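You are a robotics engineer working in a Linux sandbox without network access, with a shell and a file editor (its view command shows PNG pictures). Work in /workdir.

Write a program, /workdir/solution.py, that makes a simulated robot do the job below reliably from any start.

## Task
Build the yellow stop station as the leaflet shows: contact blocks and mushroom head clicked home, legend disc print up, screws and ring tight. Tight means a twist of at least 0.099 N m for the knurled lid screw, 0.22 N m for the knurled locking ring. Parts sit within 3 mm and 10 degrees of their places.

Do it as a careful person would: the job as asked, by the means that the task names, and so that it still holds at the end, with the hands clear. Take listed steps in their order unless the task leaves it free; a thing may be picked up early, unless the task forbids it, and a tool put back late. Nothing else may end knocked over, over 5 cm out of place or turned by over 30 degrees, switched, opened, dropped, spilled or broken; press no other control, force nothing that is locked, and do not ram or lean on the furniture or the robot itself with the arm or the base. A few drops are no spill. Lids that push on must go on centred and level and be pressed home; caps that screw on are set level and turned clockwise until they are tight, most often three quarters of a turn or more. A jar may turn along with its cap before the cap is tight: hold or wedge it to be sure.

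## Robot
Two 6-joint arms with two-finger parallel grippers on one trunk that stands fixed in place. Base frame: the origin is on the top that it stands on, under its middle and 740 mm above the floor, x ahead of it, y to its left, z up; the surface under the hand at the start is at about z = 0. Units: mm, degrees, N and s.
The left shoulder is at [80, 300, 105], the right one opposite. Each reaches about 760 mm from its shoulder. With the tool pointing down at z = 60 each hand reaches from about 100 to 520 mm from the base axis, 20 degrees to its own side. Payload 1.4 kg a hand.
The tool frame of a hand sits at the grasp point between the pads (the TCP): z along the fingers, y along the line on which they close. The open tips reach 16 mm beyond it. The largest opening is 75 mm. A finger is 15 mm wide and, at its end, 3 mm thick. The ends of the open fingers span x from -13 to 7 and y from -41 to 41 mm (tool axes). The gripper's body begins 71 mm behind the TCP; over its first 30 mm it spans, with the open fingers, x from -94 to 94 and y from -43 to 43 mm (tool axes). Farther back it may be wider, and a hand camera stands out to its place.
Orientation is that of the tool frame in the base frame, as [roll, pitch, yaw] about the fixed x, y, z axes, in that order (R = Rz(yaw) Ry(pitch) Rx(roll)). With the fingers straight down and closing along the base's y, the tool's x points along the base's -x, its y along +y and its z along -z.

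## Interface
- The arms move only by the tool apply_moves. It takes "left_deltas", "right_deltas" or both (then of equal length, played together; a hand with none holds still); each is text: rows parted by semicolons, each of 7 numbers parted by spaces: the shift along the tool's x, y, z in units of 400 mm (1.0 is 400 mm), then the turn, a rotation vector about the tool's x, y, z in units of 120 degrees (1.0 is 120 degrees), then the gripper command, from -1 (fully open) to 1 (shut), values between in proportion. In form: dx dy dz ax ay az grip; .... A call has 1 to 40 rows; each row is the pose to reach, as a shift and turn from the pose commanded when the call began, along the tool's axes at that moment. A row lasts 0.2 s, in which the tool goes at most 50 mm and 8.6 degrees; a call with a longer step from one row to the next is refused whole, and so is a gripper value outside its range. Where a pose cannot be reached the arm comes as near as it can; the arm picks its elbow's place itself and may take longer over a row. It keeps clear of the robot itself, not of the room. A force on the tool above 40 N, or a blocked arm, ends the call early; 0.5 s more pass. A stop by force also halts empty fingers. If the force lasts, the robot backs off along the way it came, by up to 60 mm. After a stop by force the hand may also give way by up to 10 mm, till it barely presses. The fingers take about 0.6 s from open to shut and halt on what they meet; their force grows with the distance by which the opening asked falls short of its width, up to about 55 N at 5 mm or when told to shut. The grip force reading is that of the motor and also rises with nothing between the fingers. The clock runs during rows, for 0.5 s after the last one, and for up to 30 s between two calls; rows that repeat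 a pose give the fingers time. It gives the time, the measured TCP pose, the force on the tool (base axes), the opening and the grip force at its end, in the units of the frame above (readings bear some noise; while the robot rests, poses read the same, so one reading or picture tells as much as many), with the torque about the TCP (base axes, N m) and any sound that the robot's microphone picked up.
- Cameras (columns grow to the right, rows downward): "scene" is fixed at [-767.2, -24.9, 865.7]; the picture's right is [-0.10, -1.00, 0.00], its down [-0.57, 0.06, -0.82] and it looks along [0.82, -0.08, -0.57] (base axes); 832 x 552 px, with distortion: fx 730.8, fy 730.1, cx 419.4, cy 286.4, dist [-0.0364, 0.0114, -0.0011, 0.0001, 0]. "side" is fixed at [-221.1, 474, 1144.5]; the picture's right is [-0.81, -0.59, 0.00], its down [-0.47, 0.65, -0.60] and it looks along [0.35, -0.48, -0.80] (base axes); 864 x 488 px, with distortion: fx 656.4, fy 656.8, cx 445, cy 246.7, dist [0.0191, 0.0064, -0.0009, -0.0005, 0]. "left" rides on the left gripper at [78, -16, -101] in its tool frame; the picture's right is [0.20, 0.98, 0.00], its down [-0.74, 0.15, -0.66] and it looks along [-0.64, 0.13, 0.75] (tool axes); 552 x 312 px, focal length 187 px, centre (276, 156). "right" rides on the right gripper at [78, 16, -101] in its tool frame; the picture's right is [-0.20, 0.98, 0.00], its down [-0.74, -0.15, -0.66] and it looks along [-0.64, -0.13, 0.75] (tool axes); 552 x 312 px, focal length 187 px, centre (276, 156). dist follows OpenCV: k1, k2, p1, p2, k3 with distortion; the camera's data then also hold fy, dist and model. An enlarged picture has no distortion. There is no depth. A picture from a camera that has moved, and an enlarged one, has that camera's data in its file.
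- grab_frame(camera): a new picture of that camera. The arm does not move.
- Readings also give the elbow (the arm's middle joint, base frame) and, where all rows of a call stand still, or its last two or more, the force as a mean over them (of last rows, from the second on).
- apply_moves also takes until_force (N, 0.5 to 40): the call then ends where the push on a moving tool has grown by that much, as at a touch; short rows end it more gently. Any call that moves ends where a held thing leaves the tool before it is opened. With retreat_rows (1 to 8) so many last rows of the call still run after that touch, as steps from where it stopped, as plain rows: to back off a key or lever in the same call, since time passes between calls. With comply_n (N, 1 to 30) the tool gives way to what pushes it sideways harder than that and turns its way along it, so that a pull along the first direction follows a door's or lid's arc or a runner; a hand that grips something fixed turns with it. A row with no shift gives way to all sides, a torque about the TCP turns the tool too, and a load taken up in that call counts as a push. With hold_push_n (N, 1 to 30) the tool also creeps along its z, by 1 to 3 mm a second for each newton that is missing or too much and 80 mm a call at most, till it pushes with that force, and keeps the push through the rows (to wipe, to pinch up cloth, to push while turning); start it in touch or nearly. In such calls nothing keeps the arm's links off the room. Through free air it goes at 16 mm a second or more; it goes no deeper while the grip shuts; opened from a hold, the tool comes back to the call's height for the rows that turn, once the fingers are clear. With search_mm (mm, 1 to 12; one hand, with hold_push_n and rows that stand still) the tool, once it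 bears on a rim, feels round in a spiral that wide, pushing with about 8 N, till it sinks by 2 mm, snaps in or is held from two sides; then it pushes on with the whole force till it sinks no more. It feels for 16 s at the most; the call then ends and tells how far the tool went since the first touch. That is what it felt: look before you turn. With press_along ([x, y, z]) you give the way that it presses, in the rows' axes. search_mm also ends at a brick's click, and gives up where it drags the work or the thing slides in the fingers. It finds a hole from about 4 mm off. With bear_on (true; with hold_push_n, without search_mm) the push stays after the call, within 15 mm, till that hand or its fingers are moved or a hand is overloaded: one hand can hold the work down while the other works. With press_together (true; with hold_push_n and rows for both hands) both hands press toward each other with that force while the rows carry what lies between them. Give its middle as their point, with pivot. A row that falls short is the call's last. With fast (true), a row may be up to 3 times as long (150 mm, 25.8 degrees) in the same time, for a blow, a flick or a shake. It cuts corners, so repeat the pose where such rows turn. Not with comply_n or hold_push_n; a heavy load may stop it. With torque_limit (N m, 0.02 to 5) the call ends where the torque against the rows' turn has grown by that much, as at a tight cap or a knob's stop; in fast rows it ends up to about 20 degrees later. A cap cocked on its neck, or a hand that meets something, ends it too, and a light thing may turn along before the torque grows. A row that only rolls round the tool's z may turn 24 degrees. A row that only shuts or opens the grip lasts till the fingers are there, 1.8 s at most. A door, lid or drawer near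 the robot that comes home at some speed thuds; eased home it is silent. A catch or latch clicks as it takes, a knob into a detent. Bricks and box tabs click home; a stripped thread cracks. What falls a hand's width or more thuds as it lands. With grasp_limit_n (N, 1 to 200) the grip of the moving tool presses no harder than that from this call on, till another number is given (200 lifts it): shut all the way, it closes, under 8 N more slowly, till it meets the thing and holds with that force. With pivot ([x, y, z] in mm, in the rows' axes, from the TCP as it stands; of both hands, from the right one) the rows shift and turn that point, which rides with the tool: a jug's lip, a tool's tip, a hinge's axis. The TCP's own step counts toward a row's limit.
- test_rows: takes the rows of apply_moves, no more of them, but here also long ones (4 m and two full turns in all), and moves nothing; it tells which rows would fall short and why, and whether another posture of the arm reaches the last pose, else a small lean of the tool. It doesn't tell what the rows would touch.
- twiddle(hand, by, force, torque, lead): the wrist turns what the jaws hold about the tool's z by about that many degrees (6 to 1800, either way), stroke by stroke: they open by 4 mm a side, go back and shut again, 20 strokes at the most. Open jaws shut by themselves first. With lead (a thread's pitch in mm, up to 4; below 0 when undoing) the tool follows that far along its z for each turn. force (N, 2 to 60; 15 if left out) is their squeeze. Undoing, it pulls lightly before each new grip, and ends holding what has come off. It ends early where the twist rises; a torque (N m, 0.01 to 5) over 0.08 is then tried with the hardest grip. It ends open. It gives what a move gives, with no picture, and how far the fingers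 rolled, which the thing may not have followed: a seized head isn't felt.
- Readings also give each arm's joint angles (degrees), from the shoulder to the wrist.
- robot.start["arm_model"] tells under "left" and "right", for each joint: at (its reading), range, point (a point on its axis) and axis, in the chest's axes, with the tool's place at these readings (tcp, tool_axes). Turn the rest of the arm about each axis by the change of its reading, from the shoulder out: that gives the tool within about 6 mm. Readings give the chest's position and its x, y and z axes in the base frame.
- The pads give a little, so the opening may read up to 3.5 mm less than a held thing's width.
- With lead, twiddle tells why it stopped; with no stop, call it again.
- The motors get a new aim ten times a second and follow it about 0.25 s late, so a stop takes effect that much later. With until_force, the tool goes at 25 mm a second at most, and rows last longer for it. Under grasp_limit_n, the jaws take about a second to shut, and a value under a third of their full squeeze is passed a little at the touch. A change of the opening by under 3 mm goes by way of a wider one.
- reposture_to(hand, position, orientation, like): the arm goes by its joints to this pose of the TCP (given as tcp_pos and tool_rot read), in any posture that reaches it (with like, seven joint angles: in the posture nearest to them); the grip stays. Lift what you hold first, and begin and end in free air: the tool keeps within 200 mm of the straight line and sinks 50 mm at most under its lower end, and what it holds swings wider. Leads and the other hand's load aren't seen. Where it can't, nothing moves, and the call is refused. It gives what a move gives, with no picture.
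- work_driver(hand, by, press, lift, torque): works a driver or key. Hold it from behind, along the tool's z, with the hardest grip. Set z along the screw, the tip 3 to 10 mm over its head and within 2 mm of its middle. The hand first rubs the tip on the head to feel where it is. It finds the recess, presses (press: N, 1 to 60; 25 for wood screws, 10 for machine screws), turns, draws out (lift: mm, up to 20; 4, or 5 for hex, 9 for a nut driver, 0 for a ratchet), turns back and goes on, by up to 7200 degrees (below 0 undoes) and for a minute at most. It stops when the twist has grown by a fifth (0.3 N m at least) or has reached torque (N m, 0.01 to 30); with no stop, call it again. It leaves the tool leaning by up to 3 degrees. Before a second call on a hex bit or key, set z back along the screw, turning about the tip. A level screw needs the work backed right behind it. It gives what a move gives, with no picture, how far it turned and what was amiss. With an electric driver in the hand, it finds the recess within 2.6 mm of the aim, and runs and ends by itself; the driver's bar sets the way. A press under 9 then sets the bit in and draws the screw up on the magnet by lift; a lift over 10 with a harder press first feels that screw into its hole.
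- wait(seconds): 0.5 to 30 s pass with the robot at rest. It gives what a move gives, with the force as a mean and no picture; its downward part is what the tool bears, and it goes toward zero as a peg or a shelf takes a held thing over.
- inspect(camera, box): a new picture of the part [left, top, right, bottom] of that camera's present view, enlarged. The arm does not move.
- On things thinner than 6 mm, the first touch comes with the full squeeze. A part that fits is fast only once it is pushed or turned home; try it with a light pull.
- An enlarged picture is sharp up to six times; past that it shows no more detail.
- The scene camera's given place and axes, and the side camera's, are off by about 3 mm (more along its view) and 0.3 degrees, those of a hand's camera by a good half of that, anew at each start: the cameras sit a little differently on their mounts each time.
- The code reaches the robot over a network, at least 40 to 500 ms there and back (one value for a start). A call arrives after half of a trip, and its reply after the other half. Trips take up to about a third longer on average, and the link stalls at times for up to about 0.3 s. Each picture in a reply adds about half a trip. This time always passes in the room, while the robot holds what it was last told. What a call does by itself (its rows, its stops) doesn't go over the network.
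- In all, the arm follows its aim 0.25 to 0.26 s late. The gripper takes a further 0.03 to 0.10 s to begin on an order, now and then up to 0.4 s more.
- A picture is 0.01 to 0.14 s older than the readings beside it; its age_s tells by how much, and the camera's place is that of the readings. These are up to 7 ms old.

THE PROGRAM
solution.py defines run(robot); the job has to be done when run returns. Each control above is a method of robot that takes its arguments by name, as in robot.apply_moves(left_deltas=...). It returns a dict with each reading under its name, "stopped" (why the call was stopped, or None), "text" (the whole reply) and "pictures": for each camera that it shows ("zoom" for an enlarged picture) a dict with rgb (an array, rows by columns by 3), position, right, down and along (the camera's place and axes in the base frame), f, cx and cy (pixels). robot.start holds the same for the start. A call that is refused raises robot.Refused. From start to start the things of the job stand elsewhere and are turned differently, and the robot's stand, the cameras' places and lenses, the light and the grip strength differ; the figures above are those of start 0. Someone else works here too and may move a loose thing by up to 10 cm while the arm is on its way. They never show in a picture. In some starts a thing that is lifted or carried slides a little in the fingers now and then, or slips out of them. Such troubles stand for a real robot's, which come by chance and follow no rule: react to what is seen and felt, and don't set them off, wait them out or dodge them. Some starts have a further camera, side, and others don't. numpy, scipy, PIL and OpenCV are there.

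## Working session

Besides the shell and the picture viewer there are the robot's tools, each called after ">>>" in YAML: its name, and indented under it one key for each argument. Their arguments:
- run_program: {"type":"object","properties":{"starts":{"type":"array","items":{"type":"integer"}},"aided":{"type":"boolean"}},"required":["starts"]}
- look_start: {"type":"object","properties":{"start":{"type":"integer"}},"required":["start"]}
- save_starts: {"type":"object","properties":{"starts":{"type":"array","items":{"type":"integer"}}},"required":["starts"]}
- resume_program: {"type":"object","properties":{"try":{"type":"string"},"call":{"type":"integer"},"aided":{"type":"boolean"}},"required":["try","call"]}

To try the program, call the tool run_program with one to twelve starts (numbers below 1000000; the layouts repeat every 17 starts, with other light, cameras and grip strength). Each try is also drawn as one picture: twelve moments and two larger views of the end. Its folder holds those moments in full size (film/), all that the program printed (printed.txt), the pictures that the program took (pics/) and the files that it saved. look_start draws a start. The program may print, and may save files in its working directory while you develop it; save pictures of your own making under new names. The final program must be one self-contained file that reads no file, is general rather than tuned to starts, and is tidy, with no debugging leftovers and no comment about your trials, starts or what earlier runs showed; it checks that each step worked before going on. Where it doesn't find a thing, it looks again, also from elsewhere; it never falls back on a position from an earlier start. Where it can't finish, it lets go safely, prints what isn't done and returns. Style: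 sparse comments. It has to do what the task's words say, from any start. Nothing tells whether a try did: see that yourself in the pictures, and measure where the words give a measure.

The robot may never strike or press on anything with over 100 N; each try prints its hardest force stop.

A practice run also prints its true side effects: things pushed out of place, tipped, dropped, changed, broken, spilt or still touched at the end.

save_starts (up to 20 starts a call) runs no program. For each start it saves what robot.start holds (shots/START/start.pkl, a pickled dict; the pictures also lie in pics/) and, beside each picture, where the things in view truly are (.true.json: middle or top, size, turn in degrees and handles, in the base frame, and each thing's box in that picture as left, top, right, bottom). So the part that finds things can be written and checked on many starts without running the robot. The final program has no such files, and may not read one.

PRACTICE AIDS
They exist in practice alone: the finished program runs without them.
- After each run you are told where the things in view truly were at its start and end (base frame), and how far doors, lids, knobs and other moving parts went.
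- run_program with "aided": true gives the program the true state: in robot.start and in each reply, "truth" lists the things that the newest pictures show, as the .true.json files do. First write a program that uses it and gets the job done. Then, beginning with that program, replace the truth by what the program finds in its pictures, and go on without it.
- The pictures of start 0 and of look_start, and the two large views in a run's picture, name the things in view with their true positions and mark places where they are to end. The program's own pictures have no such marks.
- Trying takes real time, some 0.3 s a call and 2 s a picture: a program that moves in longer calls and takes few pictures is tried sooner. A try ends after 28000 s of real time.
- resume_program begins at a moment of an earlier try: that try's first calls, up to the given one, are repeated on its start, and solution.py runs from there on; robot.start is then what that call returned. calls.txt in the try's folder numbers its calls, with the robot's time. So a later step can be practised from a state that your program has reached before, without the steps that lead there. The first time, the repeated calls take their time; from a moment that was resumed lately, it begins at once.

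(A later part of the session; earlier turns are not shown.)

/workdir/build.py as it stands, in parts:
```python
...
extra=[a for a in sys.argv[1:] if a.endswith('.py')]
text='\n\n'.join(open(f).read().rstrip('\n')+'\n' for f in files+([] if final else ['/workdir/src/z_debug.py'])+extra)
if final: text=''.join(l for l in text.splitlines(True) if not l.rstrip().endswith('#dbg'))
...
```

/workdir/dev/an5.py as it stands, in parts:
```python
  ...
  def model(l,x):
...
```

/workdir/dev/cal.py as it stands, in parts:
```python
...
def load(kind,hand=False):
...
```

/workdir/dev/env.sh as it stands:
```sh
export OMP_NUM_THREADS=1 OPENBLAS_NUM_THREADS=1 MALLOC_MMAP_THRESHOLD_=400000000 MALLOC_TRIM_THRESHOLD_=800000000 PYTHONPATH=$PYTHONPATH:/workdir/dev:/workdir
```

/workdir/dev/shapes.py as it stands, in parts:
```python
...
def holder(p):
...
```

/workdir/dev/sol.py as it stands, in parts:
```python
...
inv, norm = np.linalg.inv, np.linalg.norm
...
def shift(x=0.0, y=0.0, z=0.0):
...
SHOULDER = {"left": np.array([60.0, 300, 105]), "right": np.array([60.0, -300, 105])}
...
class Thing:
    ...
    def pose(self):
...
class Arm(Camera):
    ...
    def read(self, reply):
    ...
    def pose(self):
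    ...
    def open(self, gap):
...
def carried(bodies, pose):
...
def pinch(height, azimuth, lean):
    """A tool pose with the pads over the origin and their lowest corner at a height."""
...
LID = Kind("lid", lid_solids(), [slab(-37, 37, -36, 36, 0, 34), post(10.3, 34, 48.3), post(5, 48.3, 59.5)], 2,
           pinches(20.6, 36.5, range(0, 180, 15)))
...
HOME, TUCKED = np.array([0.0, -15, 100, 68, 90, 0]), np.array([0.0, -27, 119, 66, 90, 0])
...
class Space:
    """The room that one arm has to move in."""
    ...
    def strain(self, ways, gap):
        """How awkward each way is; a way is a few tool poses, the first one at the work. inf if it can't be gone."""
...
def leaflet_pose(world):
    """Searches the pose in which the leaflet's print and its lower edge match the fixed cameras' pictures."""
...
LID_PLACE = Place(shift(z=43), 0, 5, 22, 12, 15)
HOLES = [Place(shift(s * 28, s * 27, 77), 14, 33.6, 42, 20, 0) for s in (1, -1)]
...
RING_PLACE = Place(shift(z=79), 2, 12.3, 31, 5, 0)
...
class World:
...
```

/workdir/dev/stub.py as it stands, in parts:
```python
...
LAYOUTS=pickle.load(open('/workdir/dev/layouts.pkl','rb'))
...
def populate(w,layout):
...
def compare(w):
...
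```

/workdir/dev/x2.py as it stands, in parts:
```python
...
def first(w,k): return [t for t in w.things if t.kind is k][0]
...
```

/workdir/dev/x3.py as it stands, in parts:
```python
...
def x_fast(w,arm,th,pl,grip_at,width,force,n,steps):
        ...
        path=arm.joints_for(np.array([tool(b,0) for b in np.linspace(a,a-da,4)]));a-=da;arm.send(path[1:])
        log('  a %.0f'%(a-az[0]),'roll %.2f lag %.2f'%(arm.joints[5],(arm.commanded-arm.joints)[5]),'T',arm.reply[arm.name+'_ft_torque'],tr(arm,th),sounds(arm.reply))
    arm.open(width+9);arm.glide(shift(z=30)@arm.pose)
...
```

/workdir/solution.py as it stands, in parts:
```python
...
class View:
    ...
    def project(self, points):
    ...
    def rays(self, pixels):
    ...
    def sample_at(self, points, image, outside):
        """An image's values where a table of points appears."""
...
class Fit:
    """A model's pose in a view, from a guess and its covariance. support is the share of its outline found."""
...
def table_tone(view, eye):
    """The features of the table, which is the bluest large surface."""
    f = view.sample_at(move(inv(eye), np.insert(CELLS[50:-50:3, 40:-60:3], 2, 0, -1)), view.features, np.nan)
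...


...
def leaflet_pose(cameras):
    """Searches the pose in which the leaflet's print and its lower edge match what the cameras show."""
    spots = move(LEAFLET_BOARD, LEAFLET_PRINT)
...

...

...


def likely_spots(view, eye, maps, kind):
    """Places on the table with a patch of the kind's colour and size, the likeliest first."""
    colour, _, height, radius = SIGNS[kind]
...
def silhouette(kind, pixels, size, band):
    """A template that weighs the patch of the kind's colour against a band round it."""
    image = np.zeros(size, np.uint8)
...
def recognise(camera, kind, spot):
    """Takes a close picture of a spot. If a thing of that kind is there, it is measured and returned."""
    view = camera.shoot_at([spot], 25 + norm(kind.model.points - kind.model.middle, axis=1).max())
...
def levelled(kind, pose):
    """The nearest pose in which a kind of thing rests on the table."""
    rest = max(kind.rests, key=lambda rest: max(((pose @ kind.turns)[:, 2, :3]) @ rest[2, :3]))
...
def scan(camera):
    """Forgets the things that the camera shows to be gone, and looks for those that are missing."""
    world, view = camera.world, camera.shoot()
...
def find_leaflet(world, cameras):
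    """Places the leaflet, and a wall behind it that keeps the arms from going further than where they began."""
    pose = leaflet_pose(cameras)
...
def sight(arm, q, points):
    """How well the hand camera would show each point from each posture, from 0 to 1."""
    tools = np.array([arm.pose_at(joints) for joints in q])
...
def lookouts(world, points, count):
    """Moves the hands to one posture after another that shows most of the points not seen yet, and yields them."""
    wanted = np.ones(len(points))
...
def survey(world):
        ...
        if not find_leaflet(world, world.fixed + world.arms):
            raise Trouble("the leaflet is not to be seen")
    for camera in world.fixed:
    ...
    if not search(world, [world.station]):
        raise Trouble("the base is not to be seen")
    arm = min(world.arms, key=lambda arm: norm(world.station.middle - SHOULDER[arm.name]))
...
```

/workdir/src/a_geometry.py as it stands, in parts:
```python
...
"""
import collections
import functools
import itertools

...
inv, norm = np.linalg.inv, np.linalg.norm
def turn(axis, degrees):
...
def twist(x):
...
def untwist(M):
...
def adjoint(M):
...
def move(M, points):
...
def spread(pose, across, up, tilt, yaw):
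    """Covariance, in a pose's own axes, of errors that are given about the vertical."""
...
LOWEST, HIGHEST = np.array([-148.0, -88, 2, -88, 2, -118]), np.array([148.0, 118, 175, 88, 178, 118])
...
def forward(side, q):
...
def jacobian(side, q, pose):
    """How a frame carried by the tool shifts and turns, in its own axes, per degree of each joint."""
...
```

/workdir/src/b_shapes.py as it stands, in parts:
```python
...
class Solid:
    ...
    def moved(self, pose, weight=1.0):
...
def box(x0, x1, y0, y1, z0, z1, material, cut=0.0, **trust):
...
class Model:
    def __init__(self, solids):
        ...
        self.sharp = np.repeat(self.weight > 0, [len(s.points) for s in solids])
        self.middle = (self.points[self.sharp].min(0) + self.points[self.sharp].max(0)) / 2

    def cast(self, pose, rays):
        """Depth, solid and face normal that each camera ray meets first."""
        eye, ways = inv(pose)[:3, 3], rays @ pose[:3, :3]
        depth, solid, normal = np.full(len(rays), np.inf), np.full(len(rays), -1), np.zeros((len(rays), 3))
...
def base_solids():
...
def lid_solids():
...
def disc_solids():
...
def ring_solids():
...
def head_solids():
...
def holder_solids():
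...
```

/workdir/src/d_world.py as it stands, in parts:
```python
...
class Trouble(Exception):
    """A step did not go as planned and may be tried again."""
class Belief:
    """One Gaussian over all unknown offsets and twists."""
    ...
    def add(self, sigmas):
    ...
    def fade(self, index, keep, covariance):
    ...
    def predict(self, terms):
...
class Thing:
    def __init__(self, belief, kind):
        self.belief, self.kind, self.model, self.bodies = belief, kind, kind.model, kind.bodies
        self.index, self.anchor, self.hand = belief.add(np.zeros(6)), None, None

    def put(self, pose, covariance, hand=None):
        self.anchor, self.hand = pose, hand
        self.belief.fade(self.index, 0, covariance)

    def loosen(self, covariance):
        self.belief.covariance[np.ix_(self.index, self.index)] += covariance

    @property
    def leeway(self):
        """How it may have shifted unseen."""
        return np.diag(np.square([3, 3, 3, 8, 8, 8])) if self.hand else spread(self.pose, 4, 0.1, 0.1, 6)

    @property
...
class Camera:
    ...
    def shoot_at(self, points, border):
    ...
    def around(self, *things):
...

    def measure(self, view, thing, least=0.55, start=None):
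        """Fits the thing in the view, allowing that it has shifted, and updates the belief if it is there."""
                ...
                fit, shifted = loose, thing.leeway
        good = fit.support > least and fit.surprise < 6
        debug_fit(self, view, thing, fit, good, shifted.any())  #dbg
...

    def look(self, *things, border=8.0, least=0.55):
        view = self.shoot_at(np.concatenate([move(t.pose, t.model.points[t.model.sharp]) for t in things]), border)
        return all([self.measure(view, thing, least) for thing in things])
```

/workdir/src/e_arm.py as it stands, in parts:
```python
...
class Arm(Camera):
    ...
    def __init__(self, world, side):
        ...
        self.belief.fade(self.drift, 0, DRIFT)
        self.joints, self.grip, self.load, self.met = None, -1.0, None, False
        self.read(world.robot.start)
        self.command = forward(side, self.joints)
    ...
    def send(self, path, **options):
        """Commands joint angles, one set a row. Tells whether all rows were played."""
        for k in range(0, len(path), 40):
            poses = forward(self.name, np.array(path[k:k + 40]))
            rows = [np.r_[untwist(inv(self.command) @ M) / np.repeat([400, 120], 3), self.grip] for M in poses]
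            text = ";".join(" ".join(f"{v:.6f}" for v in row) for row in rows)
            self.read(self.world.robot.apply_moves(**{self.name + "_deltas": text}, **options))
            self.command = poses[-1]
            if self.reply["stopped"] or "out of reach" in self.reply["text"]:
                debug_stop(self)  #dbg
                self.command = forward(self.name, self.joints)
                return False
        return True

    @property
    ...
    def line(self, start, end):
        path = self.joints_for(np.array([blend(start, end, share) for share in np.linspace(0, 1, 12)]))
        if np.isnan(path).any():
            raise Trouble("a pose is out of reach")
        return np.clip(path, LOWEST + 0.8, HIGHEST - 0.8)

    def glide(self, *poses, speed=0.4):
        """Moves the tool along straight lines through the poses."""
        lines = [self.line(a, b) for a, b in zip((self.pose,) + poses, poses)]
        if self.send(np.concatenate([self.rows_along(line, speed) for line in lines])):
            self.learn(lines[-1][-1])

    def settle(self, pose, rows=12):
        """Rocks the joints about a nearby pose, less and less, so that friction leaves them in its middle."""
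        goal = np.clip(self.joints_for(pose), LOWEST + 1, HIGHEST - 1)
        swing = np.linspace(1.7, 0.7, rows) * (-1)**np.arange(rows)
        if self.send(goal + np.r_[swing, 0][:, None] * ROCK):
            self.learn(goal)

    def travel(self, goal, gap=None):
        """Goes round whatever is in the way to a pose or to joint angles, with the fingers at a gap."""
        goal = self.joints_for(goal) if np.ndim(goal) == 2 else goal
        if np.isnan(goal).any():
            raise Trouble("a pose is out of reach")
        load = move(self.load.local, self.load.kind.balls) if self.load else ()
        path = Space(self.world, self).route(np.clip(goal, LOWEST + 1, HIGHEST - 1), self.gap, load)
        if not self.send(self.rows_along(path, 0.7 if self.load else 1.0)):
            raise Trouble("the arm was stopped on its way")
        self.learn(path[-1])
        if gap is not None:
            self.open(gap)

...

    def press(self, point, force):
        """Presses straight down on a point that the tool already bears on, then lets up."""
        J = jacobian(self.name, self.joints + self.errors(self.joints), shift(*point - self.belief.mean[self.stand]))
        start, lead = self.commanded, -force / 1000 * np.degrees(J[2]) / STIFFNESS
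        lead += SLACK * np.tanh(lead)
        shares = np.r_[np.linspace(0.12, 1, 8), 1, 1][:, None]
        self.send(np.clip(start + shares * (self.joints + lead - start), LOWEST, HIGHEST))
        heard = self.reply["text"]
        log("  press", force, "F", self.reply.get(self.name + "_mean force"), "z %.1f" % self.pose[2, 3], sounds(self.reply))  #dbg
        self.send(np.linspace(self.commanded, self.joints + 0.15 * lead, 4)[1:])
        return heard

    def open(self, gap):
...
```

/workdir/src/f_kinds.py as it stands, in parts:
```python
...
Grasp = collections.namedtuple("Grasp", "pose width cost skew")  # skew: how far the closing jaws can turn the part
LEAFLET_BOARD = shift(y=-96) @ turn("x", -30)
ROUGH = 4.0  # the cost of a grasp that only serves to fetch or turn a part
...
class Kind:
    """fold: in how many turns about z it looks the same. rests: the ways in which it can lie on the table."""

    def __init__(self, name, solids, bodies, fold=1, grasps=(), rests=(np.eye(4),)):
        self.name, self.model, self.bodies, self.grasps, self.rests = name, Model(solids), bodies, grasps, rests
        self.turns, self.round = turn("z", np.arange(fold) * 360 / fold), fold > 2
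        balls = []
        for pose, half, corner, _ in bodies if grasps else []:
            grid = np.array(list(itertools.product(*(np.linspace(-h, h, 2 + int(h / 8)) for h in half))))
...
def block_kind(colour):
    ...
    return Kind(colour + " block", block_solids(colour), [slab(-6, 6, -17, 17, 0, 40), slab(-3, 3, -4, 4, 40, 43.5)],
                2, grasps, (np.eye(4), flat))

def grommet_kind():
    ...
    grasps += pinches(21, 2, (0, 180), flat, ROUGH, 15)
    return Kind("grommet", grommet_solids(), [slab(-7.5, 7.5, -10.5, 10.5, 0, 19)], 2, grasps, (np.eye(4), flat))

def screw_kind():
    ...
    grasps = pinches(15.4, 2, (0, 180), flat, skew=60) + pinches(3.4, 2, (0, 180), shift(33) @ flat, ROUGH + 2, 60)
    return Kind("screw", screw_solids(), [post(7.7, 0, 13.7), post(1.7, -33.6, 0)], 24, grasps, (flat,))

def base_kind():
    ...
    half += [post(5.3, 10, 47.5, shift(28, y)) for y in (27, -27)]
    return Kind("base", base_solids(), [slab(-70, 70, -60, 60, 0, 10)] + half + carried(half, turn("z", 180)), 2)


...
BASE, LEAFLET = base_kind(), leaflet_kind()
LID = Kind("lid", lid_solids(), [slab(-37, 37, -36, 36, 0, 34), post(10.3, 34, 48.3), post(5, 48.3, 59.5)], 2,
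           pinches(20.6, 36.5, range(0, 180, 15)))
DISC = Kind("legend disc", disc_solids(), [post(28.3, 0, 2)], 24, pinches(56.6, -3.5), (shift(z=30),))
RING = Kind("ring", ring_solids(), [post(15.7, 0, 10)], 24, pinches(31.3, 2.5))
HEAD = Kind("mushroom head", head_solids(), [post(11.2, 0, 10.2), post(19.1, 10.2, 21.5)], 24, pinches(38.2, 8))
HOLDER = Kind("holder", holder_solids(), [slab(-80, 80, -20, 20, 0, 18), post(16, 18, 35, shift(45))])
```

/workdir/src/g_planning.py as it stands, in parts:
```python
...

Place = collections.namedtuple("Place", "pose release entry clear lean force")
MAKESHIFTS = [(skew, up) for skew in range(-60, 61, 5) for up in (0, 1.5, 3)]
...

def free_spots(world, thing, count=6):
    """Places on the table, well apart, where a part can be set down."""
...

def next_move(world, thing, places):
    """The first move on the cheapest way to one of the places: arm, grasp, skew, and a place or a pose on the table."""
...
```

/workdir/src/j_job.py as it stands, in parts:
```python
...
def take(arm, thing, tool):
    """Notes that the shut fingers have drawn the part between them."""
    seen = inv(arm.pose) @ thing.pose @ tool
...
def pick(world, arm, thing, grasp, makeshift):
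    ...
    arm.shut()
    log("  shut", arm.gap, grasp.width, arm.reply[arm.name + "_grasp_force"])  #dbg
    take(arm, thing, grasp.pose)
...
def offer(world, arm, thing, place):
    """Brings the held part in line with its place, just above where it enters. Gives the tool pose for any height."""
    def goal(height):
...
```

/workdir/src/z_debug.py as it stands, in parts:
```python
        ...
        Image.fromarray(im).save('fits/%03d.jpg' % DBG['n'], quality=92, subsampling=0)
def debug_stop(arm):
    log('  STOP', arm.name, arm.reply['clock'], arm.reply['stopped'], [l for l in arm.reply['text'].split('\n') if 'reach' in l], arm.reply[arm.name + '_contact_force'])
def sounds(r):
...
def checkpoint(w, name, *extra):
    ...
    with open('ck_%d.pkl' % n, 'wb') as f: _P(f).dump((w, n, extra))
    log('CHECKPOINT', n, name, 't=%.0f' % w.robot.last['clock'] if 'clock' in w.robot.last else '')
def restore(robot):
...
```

```bash
cd /workdir && . dev/env.sh && python3 build.py lib && cat > dev/tsweep.py <<'E'
exec(open('/workdir/dev/sol.py').read());exec(open('/workdir/dev/stub.py').read())
class R: pass
def runs_of(free):
    order = np.roll(np.arange(len(free)), -free.argmin())
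    return max([0]+[len(list(run)) for ok, run in itertools.groupby(order, free.__getitem__) if ok])*3
for s in range(17):
    r=R();r.start=pickle.load(open(f'/workdir/shots/{s}/start.pkl','rb'));w=World(r);populate(w,s%17)
    for a in w.arms: a.joints=TUCKED+[-30 if a.name=='right' else 30,0,0,0,0,0]
    arm=min(w.arms,key=lambda a:norm(w.station.middle-SHOULDER[a.name]))
    w.station.bodies=w.station.bodies+carried(LID.bodies,LID_PLACE.pose);w.things=[w.station,w.leaflet];o=[]
    for pl,h,wd in ((HOLES[0],3,15.4),(HOLES[1],3,15.4),(RING_PLACE,2,31.3)):
        axis=w.station.pose@pl.pose;az=np.arange(180,-180,-3.);x=[]
        for lean in (-20,-10,0,10,20,30):
            tools=np.array([axis@pinch(h,a,lean) for a in az]);x.append(runs_of(Space(w,arm).strain(np.stack([tools,shift(z=4)@tools]),wd+9)<4))
        o.append('r=%.0f %s'%(norm((axis[:3,3]-SHOULDER[arm.name])[:2]),x))
    print(s,arm.name,*o)
E
python3 dev/tsweep.py
cat > dev/tleaf.py <<'E'
exec(open('/workdir/dev/sol.py').read());exec(open('/workdir/dev/stub.py').read())
L=LAYOUTS
class R:
    def inspect(s,camera,box): return {'pictures':{'zoom':s.start['pictures'][camera]}}
for s in range(0,34,1):
    r=R();r.start=pickle.load(open(f'/workdir/shots/{s}/start.pkl','rb'));w=World(r);t=[t for t in L[s%17] if 'leaflet' in t['name']][0];o=[];t0=time.time()
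    for cams in (w.fixed,w.fixed[:1]):
        got=[];log=lambda *a:got.append(a);leaflet_pose(cams);o+=[(got[0][1]-[*t['centre'][:2],t['yaw']]).round(),got[0][2]]
    print(s,*o,'%.1fs'%(time.time()-t0))
E
python3 dev/tleaf.py
```

```text
1517 lines
0 right r=272 [93, 147, 249, 237, 222, 207] r=322 [72, 222, 246, 237, 225, 207] r=295 [84, 258, 249, 237, 222, 207]
1 right r=388 [54, 63, 243, 234, 216, 195] r=315 [78, 108, 246, 237, 222, 207] r=351 [63, 87, 246, 234, 222, 204]
2 right r=279 [90, 183, 249, 237, 222, 207] r=287 [87, 192, 249, 237, 222, 207] r=280 [90, 258, 246, 234, 222, 207]
3 right r=343 [66, 93, 246, 234, 222, 210] r=324 [72, 171, 246, 237, 225, 207] r=331 [69, 108, 246, 234, 222, 210]
4 right r=341 [69, 99, 243, 237, 225, 207] r=374 [54, 72, 243, 237, 225, 201] r=355 [63, 84, 243, 237, 225, 204]
5 right r=401 [48, 57, 243, 234, 207, 189] r=333 [69, 105, 246, 234, 222, 210] r=366 [60, 75, 243, 234, 225, 201]
6 right r=301 [81, 237, 246, 234, 222, 210] r=239 [114, 132, 249, 237, 219, 201] r=269 [96, 261, 249, 237, 222, 207]
7 right r=242 [114, 141, 252, 234, 222, 204] r=299 [84, 231, 246, 237, 222, 207] r=269 [96, 258, 249, 234, 222, 204]
8 left r=351 [66, 90, 243, 237, 225, 207] r=284 [90, 123, 246, 234, 222, 207] r=317 [75, 255, 246, 237, 222, 207]
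9 left r=291 [87, 111, 249, 237, 222, 207] r=364 [60, 81, 243, 237, 225, 201] r=327 [72, 114, 246, 237, 225, 210]
10 right r=383 [54, 66, 243, 234, 219, 195] r=382 [54, 66, 243, 237, 219, 195] r=381 [54, 69, 243, 237, 219, 195]
11 right r=324 [72, 108, 246, 237, 225, 207] r=397 [51, 60, 243, 234, 210, 192] r=360 [60, 81, 243, 234, 225, 204]
12 right r=287 [87, 246, 249, 237, 222, 207] r=218 [132, 126, 252, 237, 222, 201] r=252 [105, 261, 249, 237, 219, 207]
13 right r=315 [75, 159, 246, 234, 222, 210] r=350 [63, 87, 246, 234, 222, 207] r=331 [72, 105, 246, 234, 222, 210]
14 right r=206 [204, 201, 255, 237, 219, 99] r=199 [198, 189, 255, 240, 219, 93] r=199 [285, 270, 255, 237, 219, 93]
15 right r=374 [57, 72, 243, 234, 225, 198] r=301 [81, 111, 246, 234, 222, 210] r=337 [69, 96, 246, 234, 222, 210]
16 right r=350 [63, 90, 246, 234, 225, 207] r=351 [63, 87, 243, 237, 225, 207] r=348 [66, 90, 243, 237, 225, 207]
0 [3. 1. 1.] [1.06 1.09] [18. -4. -1.] [1.09] 0.4s
1 [-4.  1. -0.] [1.22 0.91] [-4.  4. -0.] [1.23] 0.3s
2 [-2. -0.  1.] [1.2  1.19] [-2. -2. -0.] [1.2] 0.3s
3 [ 5. -2.  1.] [1.07 1.22] [ 5. -2.  3.] [1.12] 0.3s
4 [12. -4.  1.] [1.21 1.03] [-5.  5.  0.] [1.22] 0.4s
5 [ 6. -6.  1.] [0.83 1.24] [15. -9.  3.] [0.86] 0.4s
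6 [-4.  2.  0.] [1.2  1.03] [-7.  2.  0.] [1.21] 0.3s
7 [-8.  5.  0.] [1.21 1.2 ] [-8.  5.  0.] [1.21] 0.3s
8 [-2. 16. -1.] [0.55 1.24] [-213. -206.   40.] [0.53] 0.4s
9 [2. 1. 0.] [1.19 1.1 ] [2. 2. 1.] [1.2] 0.4s
10 [11.  2. -0.] [1.21 0.76] [16.  7. -0.] [1.24] 0.4s
11 [0. 2. 1.] [1.11 1.08] [-9. -3.  1.] [1.15] 0.4s
12 [-5.  8.  1.] [0.71 1.15] [-10.   8.  -1.] [0.77] 0.4s
13 [12. -6.  2.] [1.21 0.89] [13. -2.  2.] [1.23] 0.4s
14 [2. 5. 0.] [0.4  0.95] [-273. -226.   -3.] [0.46] 0.4s
15 [-13.   1.   1.] [1.22 1.16] [-13.   4.   1.] [1.24] 0.4s
16 [-10.   2.   1.] [1.   1.12] [-19.  -0.  -0.] [1.03] 0.7s
17 [-1. -5.  1.] [1.15 0.95] [-13.   4.  -0.] [1.16] 0.4s
18 [-5.  2.  1.] [1.17 1.12] [-13.   2.   1.] [1.23] 0.4s
19 [ 2. -3.  2.] [1.13 1.24] [ 5. -6.  2.] [1.16] 0.5s
20 [-0.  3. -0.] [1.21 1.01] [15. -6.  1.] [1.22] 0.4s
21 [-13.   2.   0.] [1.22 1.03] [-16.   5.   0.] [1.22] 0.4s
22 [-8. -3. -0.] [1.22 1.21] [-9. -2. -0.] [1.22] 0.4s
23 [-9.  7.  0.] [1.21 1.15] [-6.  4. -1.] [1.23] 0.5s
24 [-2. -1.  0.] [1.22 1.08] [-2. -1. -1.] [1.23] 0.4s
25 [ 4. -7.  1.] [0.46 1.24] [-122. -269.   14.] [0.57] 0.4s
26 [-0. -3.  1.] [1.14 1.06] [-10. -10.   2.] [1.26] 0.4s
27 [-6. -6.  0.] [1.15 1.19] [-15. -11.  -1.] [1.18] 0.4s
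28 [-5.  2.  0.] [1.04 1.15] [22.  2.  2.] [1.22] 0.5s
29 [1. 2. 0.] [1.21 1.13] [1. 5. 2.] [1.23] 0.4s
30 [ 4. -6.  2.] [0.43 1.2 ] [12.  1.  4.] [0.59] 0.4s
31 [-8.  3.  0.] [1.04 0.74] [-5.  3.  0.] [1.04] 0.4s
32 [-5.  9.  1.] [1.19 1.12] [-11.   9.   1.] [1.21] 0.4s
33 [-8.  5. -0.] [0.96 1.09] [-1. 15. -1.] [1.07] 0.4s
```

```bash
cd /workdir && grep -v ' ok s=0.[789]' runs/013*/log.txt | cut -c1-200 | head -90
```

```text
  plan red block right total 4.4 direct lean 12 w 33.6 0.0 None tilt 0.00
  at grasp [ 1.05 -0.2   1.98  0.09  0.1   0.14]
  at grasp [ 0.1   0.5   0.07 -0.26  0.   -0.07]
  shut 32.7 33.6 50.3
  miss [-0.27  0.11 11.01 -0.15  0.17 -0.17]
  >> sunk t=58 F [1.2, 0.6, 3.1] T [-0.03, 0.04, -0.02] gap 32.7 []
  seat [-0.46 -0.44 -0.58 -0.02 -0.09 -0.28]
  press 14 F [-2.44, -0.1, 13.85] z 53.6 ['heard: snap']
  seat [-0.19  0.1  -1.69 -0.03 -0.29 -0.37]
  seat [-0.23  0.17 -1.05 -0.02 -0.38 -0.35]
  seat [-0.17  0.05 -0.42 -0.16 -0.93  0.34]
  >> done t=65 F [-1.1, -1.1, -2.6] T [-0.03, -0.04, -0.02] gap 40.1 []
  plan green block right total 3.7 direct lean 12 w 33.6 0.0 None tilt 0.00
  at grasp [0.15 0.61 0.34 0.06 0.04 0.22]
  shut 33.0 33.6 50.4
  miss [ 0.13 -0.18  9.7   0.    0.02 -0.06]
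  >> sunk t=96 F [-0.5, 0.4, 1.4] T [-0.07, 0.05, -0.02] gap 32.7 []
  seat [-0.52 -0.08 -0.48 -0.12 -0.09 -0.14]
  press 14 F [-0.74, -0.18, 13.82] z 53.7 ['heard: snap']
  seat [ 0.1   0.76 -1.79 -0.12 -0.1   0.06]
  seat [-0.22  0.19 -0.98 -0.06 -0.06 -0.05]
  seat [-0.06 -0.07 -0.19 -0.35 -0.82 -0.3 ]
  >> done t=103 F [2.0, 1.3, -1.6] T [0.01, -0.04, -0.03] gap 39.9 []
  plan red block right total 4.7 direct lean 12 w 33.6 0.0 None tilt 0.00
  at grasp [-1.21  1.   -0.53 -0.32 -0.16  0.27]
  shut 32.8 33.6 50.8
  miss [ 1.03 -1.42  9.87 -0.43 -0.16 -0.01]
  miss [ 0.31 -0.57 10.09 -0.24 -0.16 -0.25]
  miss [-0.99 -0.11  9.6   0.04  0.02  0.1 ]
  miss [ 0.41 -1.7   8.9  -0.25 -0.24  0.23]
  miss [ 1.15 -1.91  9.16 -0.2  -0.15  0.33]
  miss [-0.32 -0.95 10.66 -0.13  0.03  0.18]
  miss [-0.81  0.3   9.49  0.04  0.11  0.08]
  miss [ 1.78 -1.54  9.31 -0.4  -0.29 -0.05]
  >> sunk t=166 F [1.5, 1.9, 4.4] T [-0.03, -0.01, 0.05] gap 32.8 []
  seat [ 0.13 -0.78  3.43 -0.25 -0.32 -0.18]
  press 14 F [-0.74, -0.15, 11.72] z 55.1 ['heard: snap']
  seat [-0.56 -0.42 -1.56  0.13 -0.14 -0.28]
  seat [-0.31  0.59 -0.81  0.33 -0.09 -0.12]
  seat [-0.31  0.84  0.08  0.84 -0.67  0.76]
  >> done t=173 F [-0.9, -0.5, -1.8] T [0.0, -0.05, 0.02] gap 39.9 []
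  plan grommet right total 4.1 direct lean 12 w 21 0.0 None tilt 0.00
  at grasp [-1.82  0.41 -2.38 -0.04 -0.18  0.1 ]
  at grasp [-2.71  0.49 -0.43 -0.25 -0.47  0.  ]
  shut 20.1 21 51.3
  miss [ 0.73 -1.82 23.14 -0.13 -0.1  -0.2 ]
  miss [-0.56  1.09 21.33  0.27  0.17  0.24]
  fit067 right base ok s=0.69 z=0.6 len=553 [ 0.06  0.13 -0.12 -0.02  0.02  0.03]
  fit068 right grommet(held) ok LOOSE s=0.88 z=0.3 len=95 [-0.1   0.06 -0.21  0.67  1.86  0.56]
  miss [-0.32  1.15 21.67  0.81  1.94  0.48]
  fit069 right base ok s=0.69 z=0.8 len=553 [-0.23 -0.51 -0.05 -0.03  0.   -0.09]
  miss [ 0.31  1.61 21.67  0.38  0.17  0.49]
  miss [ 0.17  0.1  22.46 -0.02 -0.17  0.08]
  >> sunk t=219 F [0.5, -0.3, 0.6] T [0.0, 0.02, 0.01] gap 20.1 []
  seat [ 0.06  0.08 12.59 -0.03 -0.03 -0.2 ]
  fit073 right base ok s=0.67 z=0.9 len=607 [ 0.41  0.59  0.01 -0.   -0.07  0.09]
  seat [-0.87  0.5   0.99 -0.24 -0.37  0.03]
  press 15 F [0.54, 0.01, 14.4] z 52.8 []
  seat [-0.79  0.47  1.3  -0.28 -0.56 -0.15]
  >> done t=235 F [1.4, -0.8, -2.6] T [0.01, -0.02, 0.04] gap 3.7 []
  plan grommet right total 3.9 direct lean 12 w 21 0.0 None tilt 0.00
  at grasp [ 0.08 -0.05 -0.41 -0.13  0.2   0.11]
  shut 20.0 21 50.6
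  miss [-0.72  1.34 23.55  0.19  0.06 -0.13]
  miss [-0.13  0.6  23.33  0.05 -0.02 -0.13]
  miss [ 0.45  0.59 22.68  0.14 -0.05  0.08]
  miss [ 0.45 -0.39 22.32 -0.06 -0.01  0.02]
  >> sunk t=282 F [1.4, 0.1, 1.1] T [-0.02, 0.05, -0.02] gap 20.0 []
  seat [ 0.5  -0.62 11.54 -0.13 -0.24  0.15]
  seat [ 0.01 -0.04 -0.46 -0.19 -0.3   0.  ]
  >> done t=285 F [-0.8, 0.7, -1.1] T [-0.01, -0.03, 0.01] gap 26.9 []
CHECKPOINT 171 grommets 
  plan lid right total 3.6 direct lean 12 w 20.6 0.0 None tilt 0.00
  at grasp [ 0.27 -0.18 -0.75 -0.07 -0.2  -0.12]
  shut 20.7 20.6 50.9
  miss [ 1.05 -0.66 11.33 -0.02 -0.02  0.06]
  miss [0.79 0.17 9.78 0.17 0.08 0.02]
  miss [ 1.19 -0.34  9.71  0.02 -0.12 -0.  ]
  miss [-0.83  0.23 10.25  0.14  0.14  0.22]
  miss [-0.27 -0.36  9.83 -0.07  0.02 -0.11]
  >> sunk t=334 F [-1.2, -0.1, 2.2] T [-0.01, 0.05, -0.02] gap 20.7 []
  seat [-0.1   0.16  4.01 -0.08 -0.42  0.07]
  press 15 F [-0.9, 0.54, 12.1] z 91.4 []
  seat [-0.01 -0.57  0.82 -0.22 -0.27  0.04]
  fit111 right lid(held) ok LOOSE s=0.93 z=0.5 len=364 [-0.89  0.87 -0.01  1.48  1.36  0.17]
  seat [-0.42  0.76  1.16  1.36  1.05  0.3 ]
  seat [-0.33  0.73  1.22  1.16  1.02  0.26]
  >> done t=340 F [-2.7, -1.1, -2.9] T [0.03, -0.07, 0.02] gap 27.6 []
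CHECKPOINT 204 lid 
  plan screw left total 15.7 [201.4  -61.72   7.7 ] lean 22 w 15.4 0.0 None tilt 0.00
```

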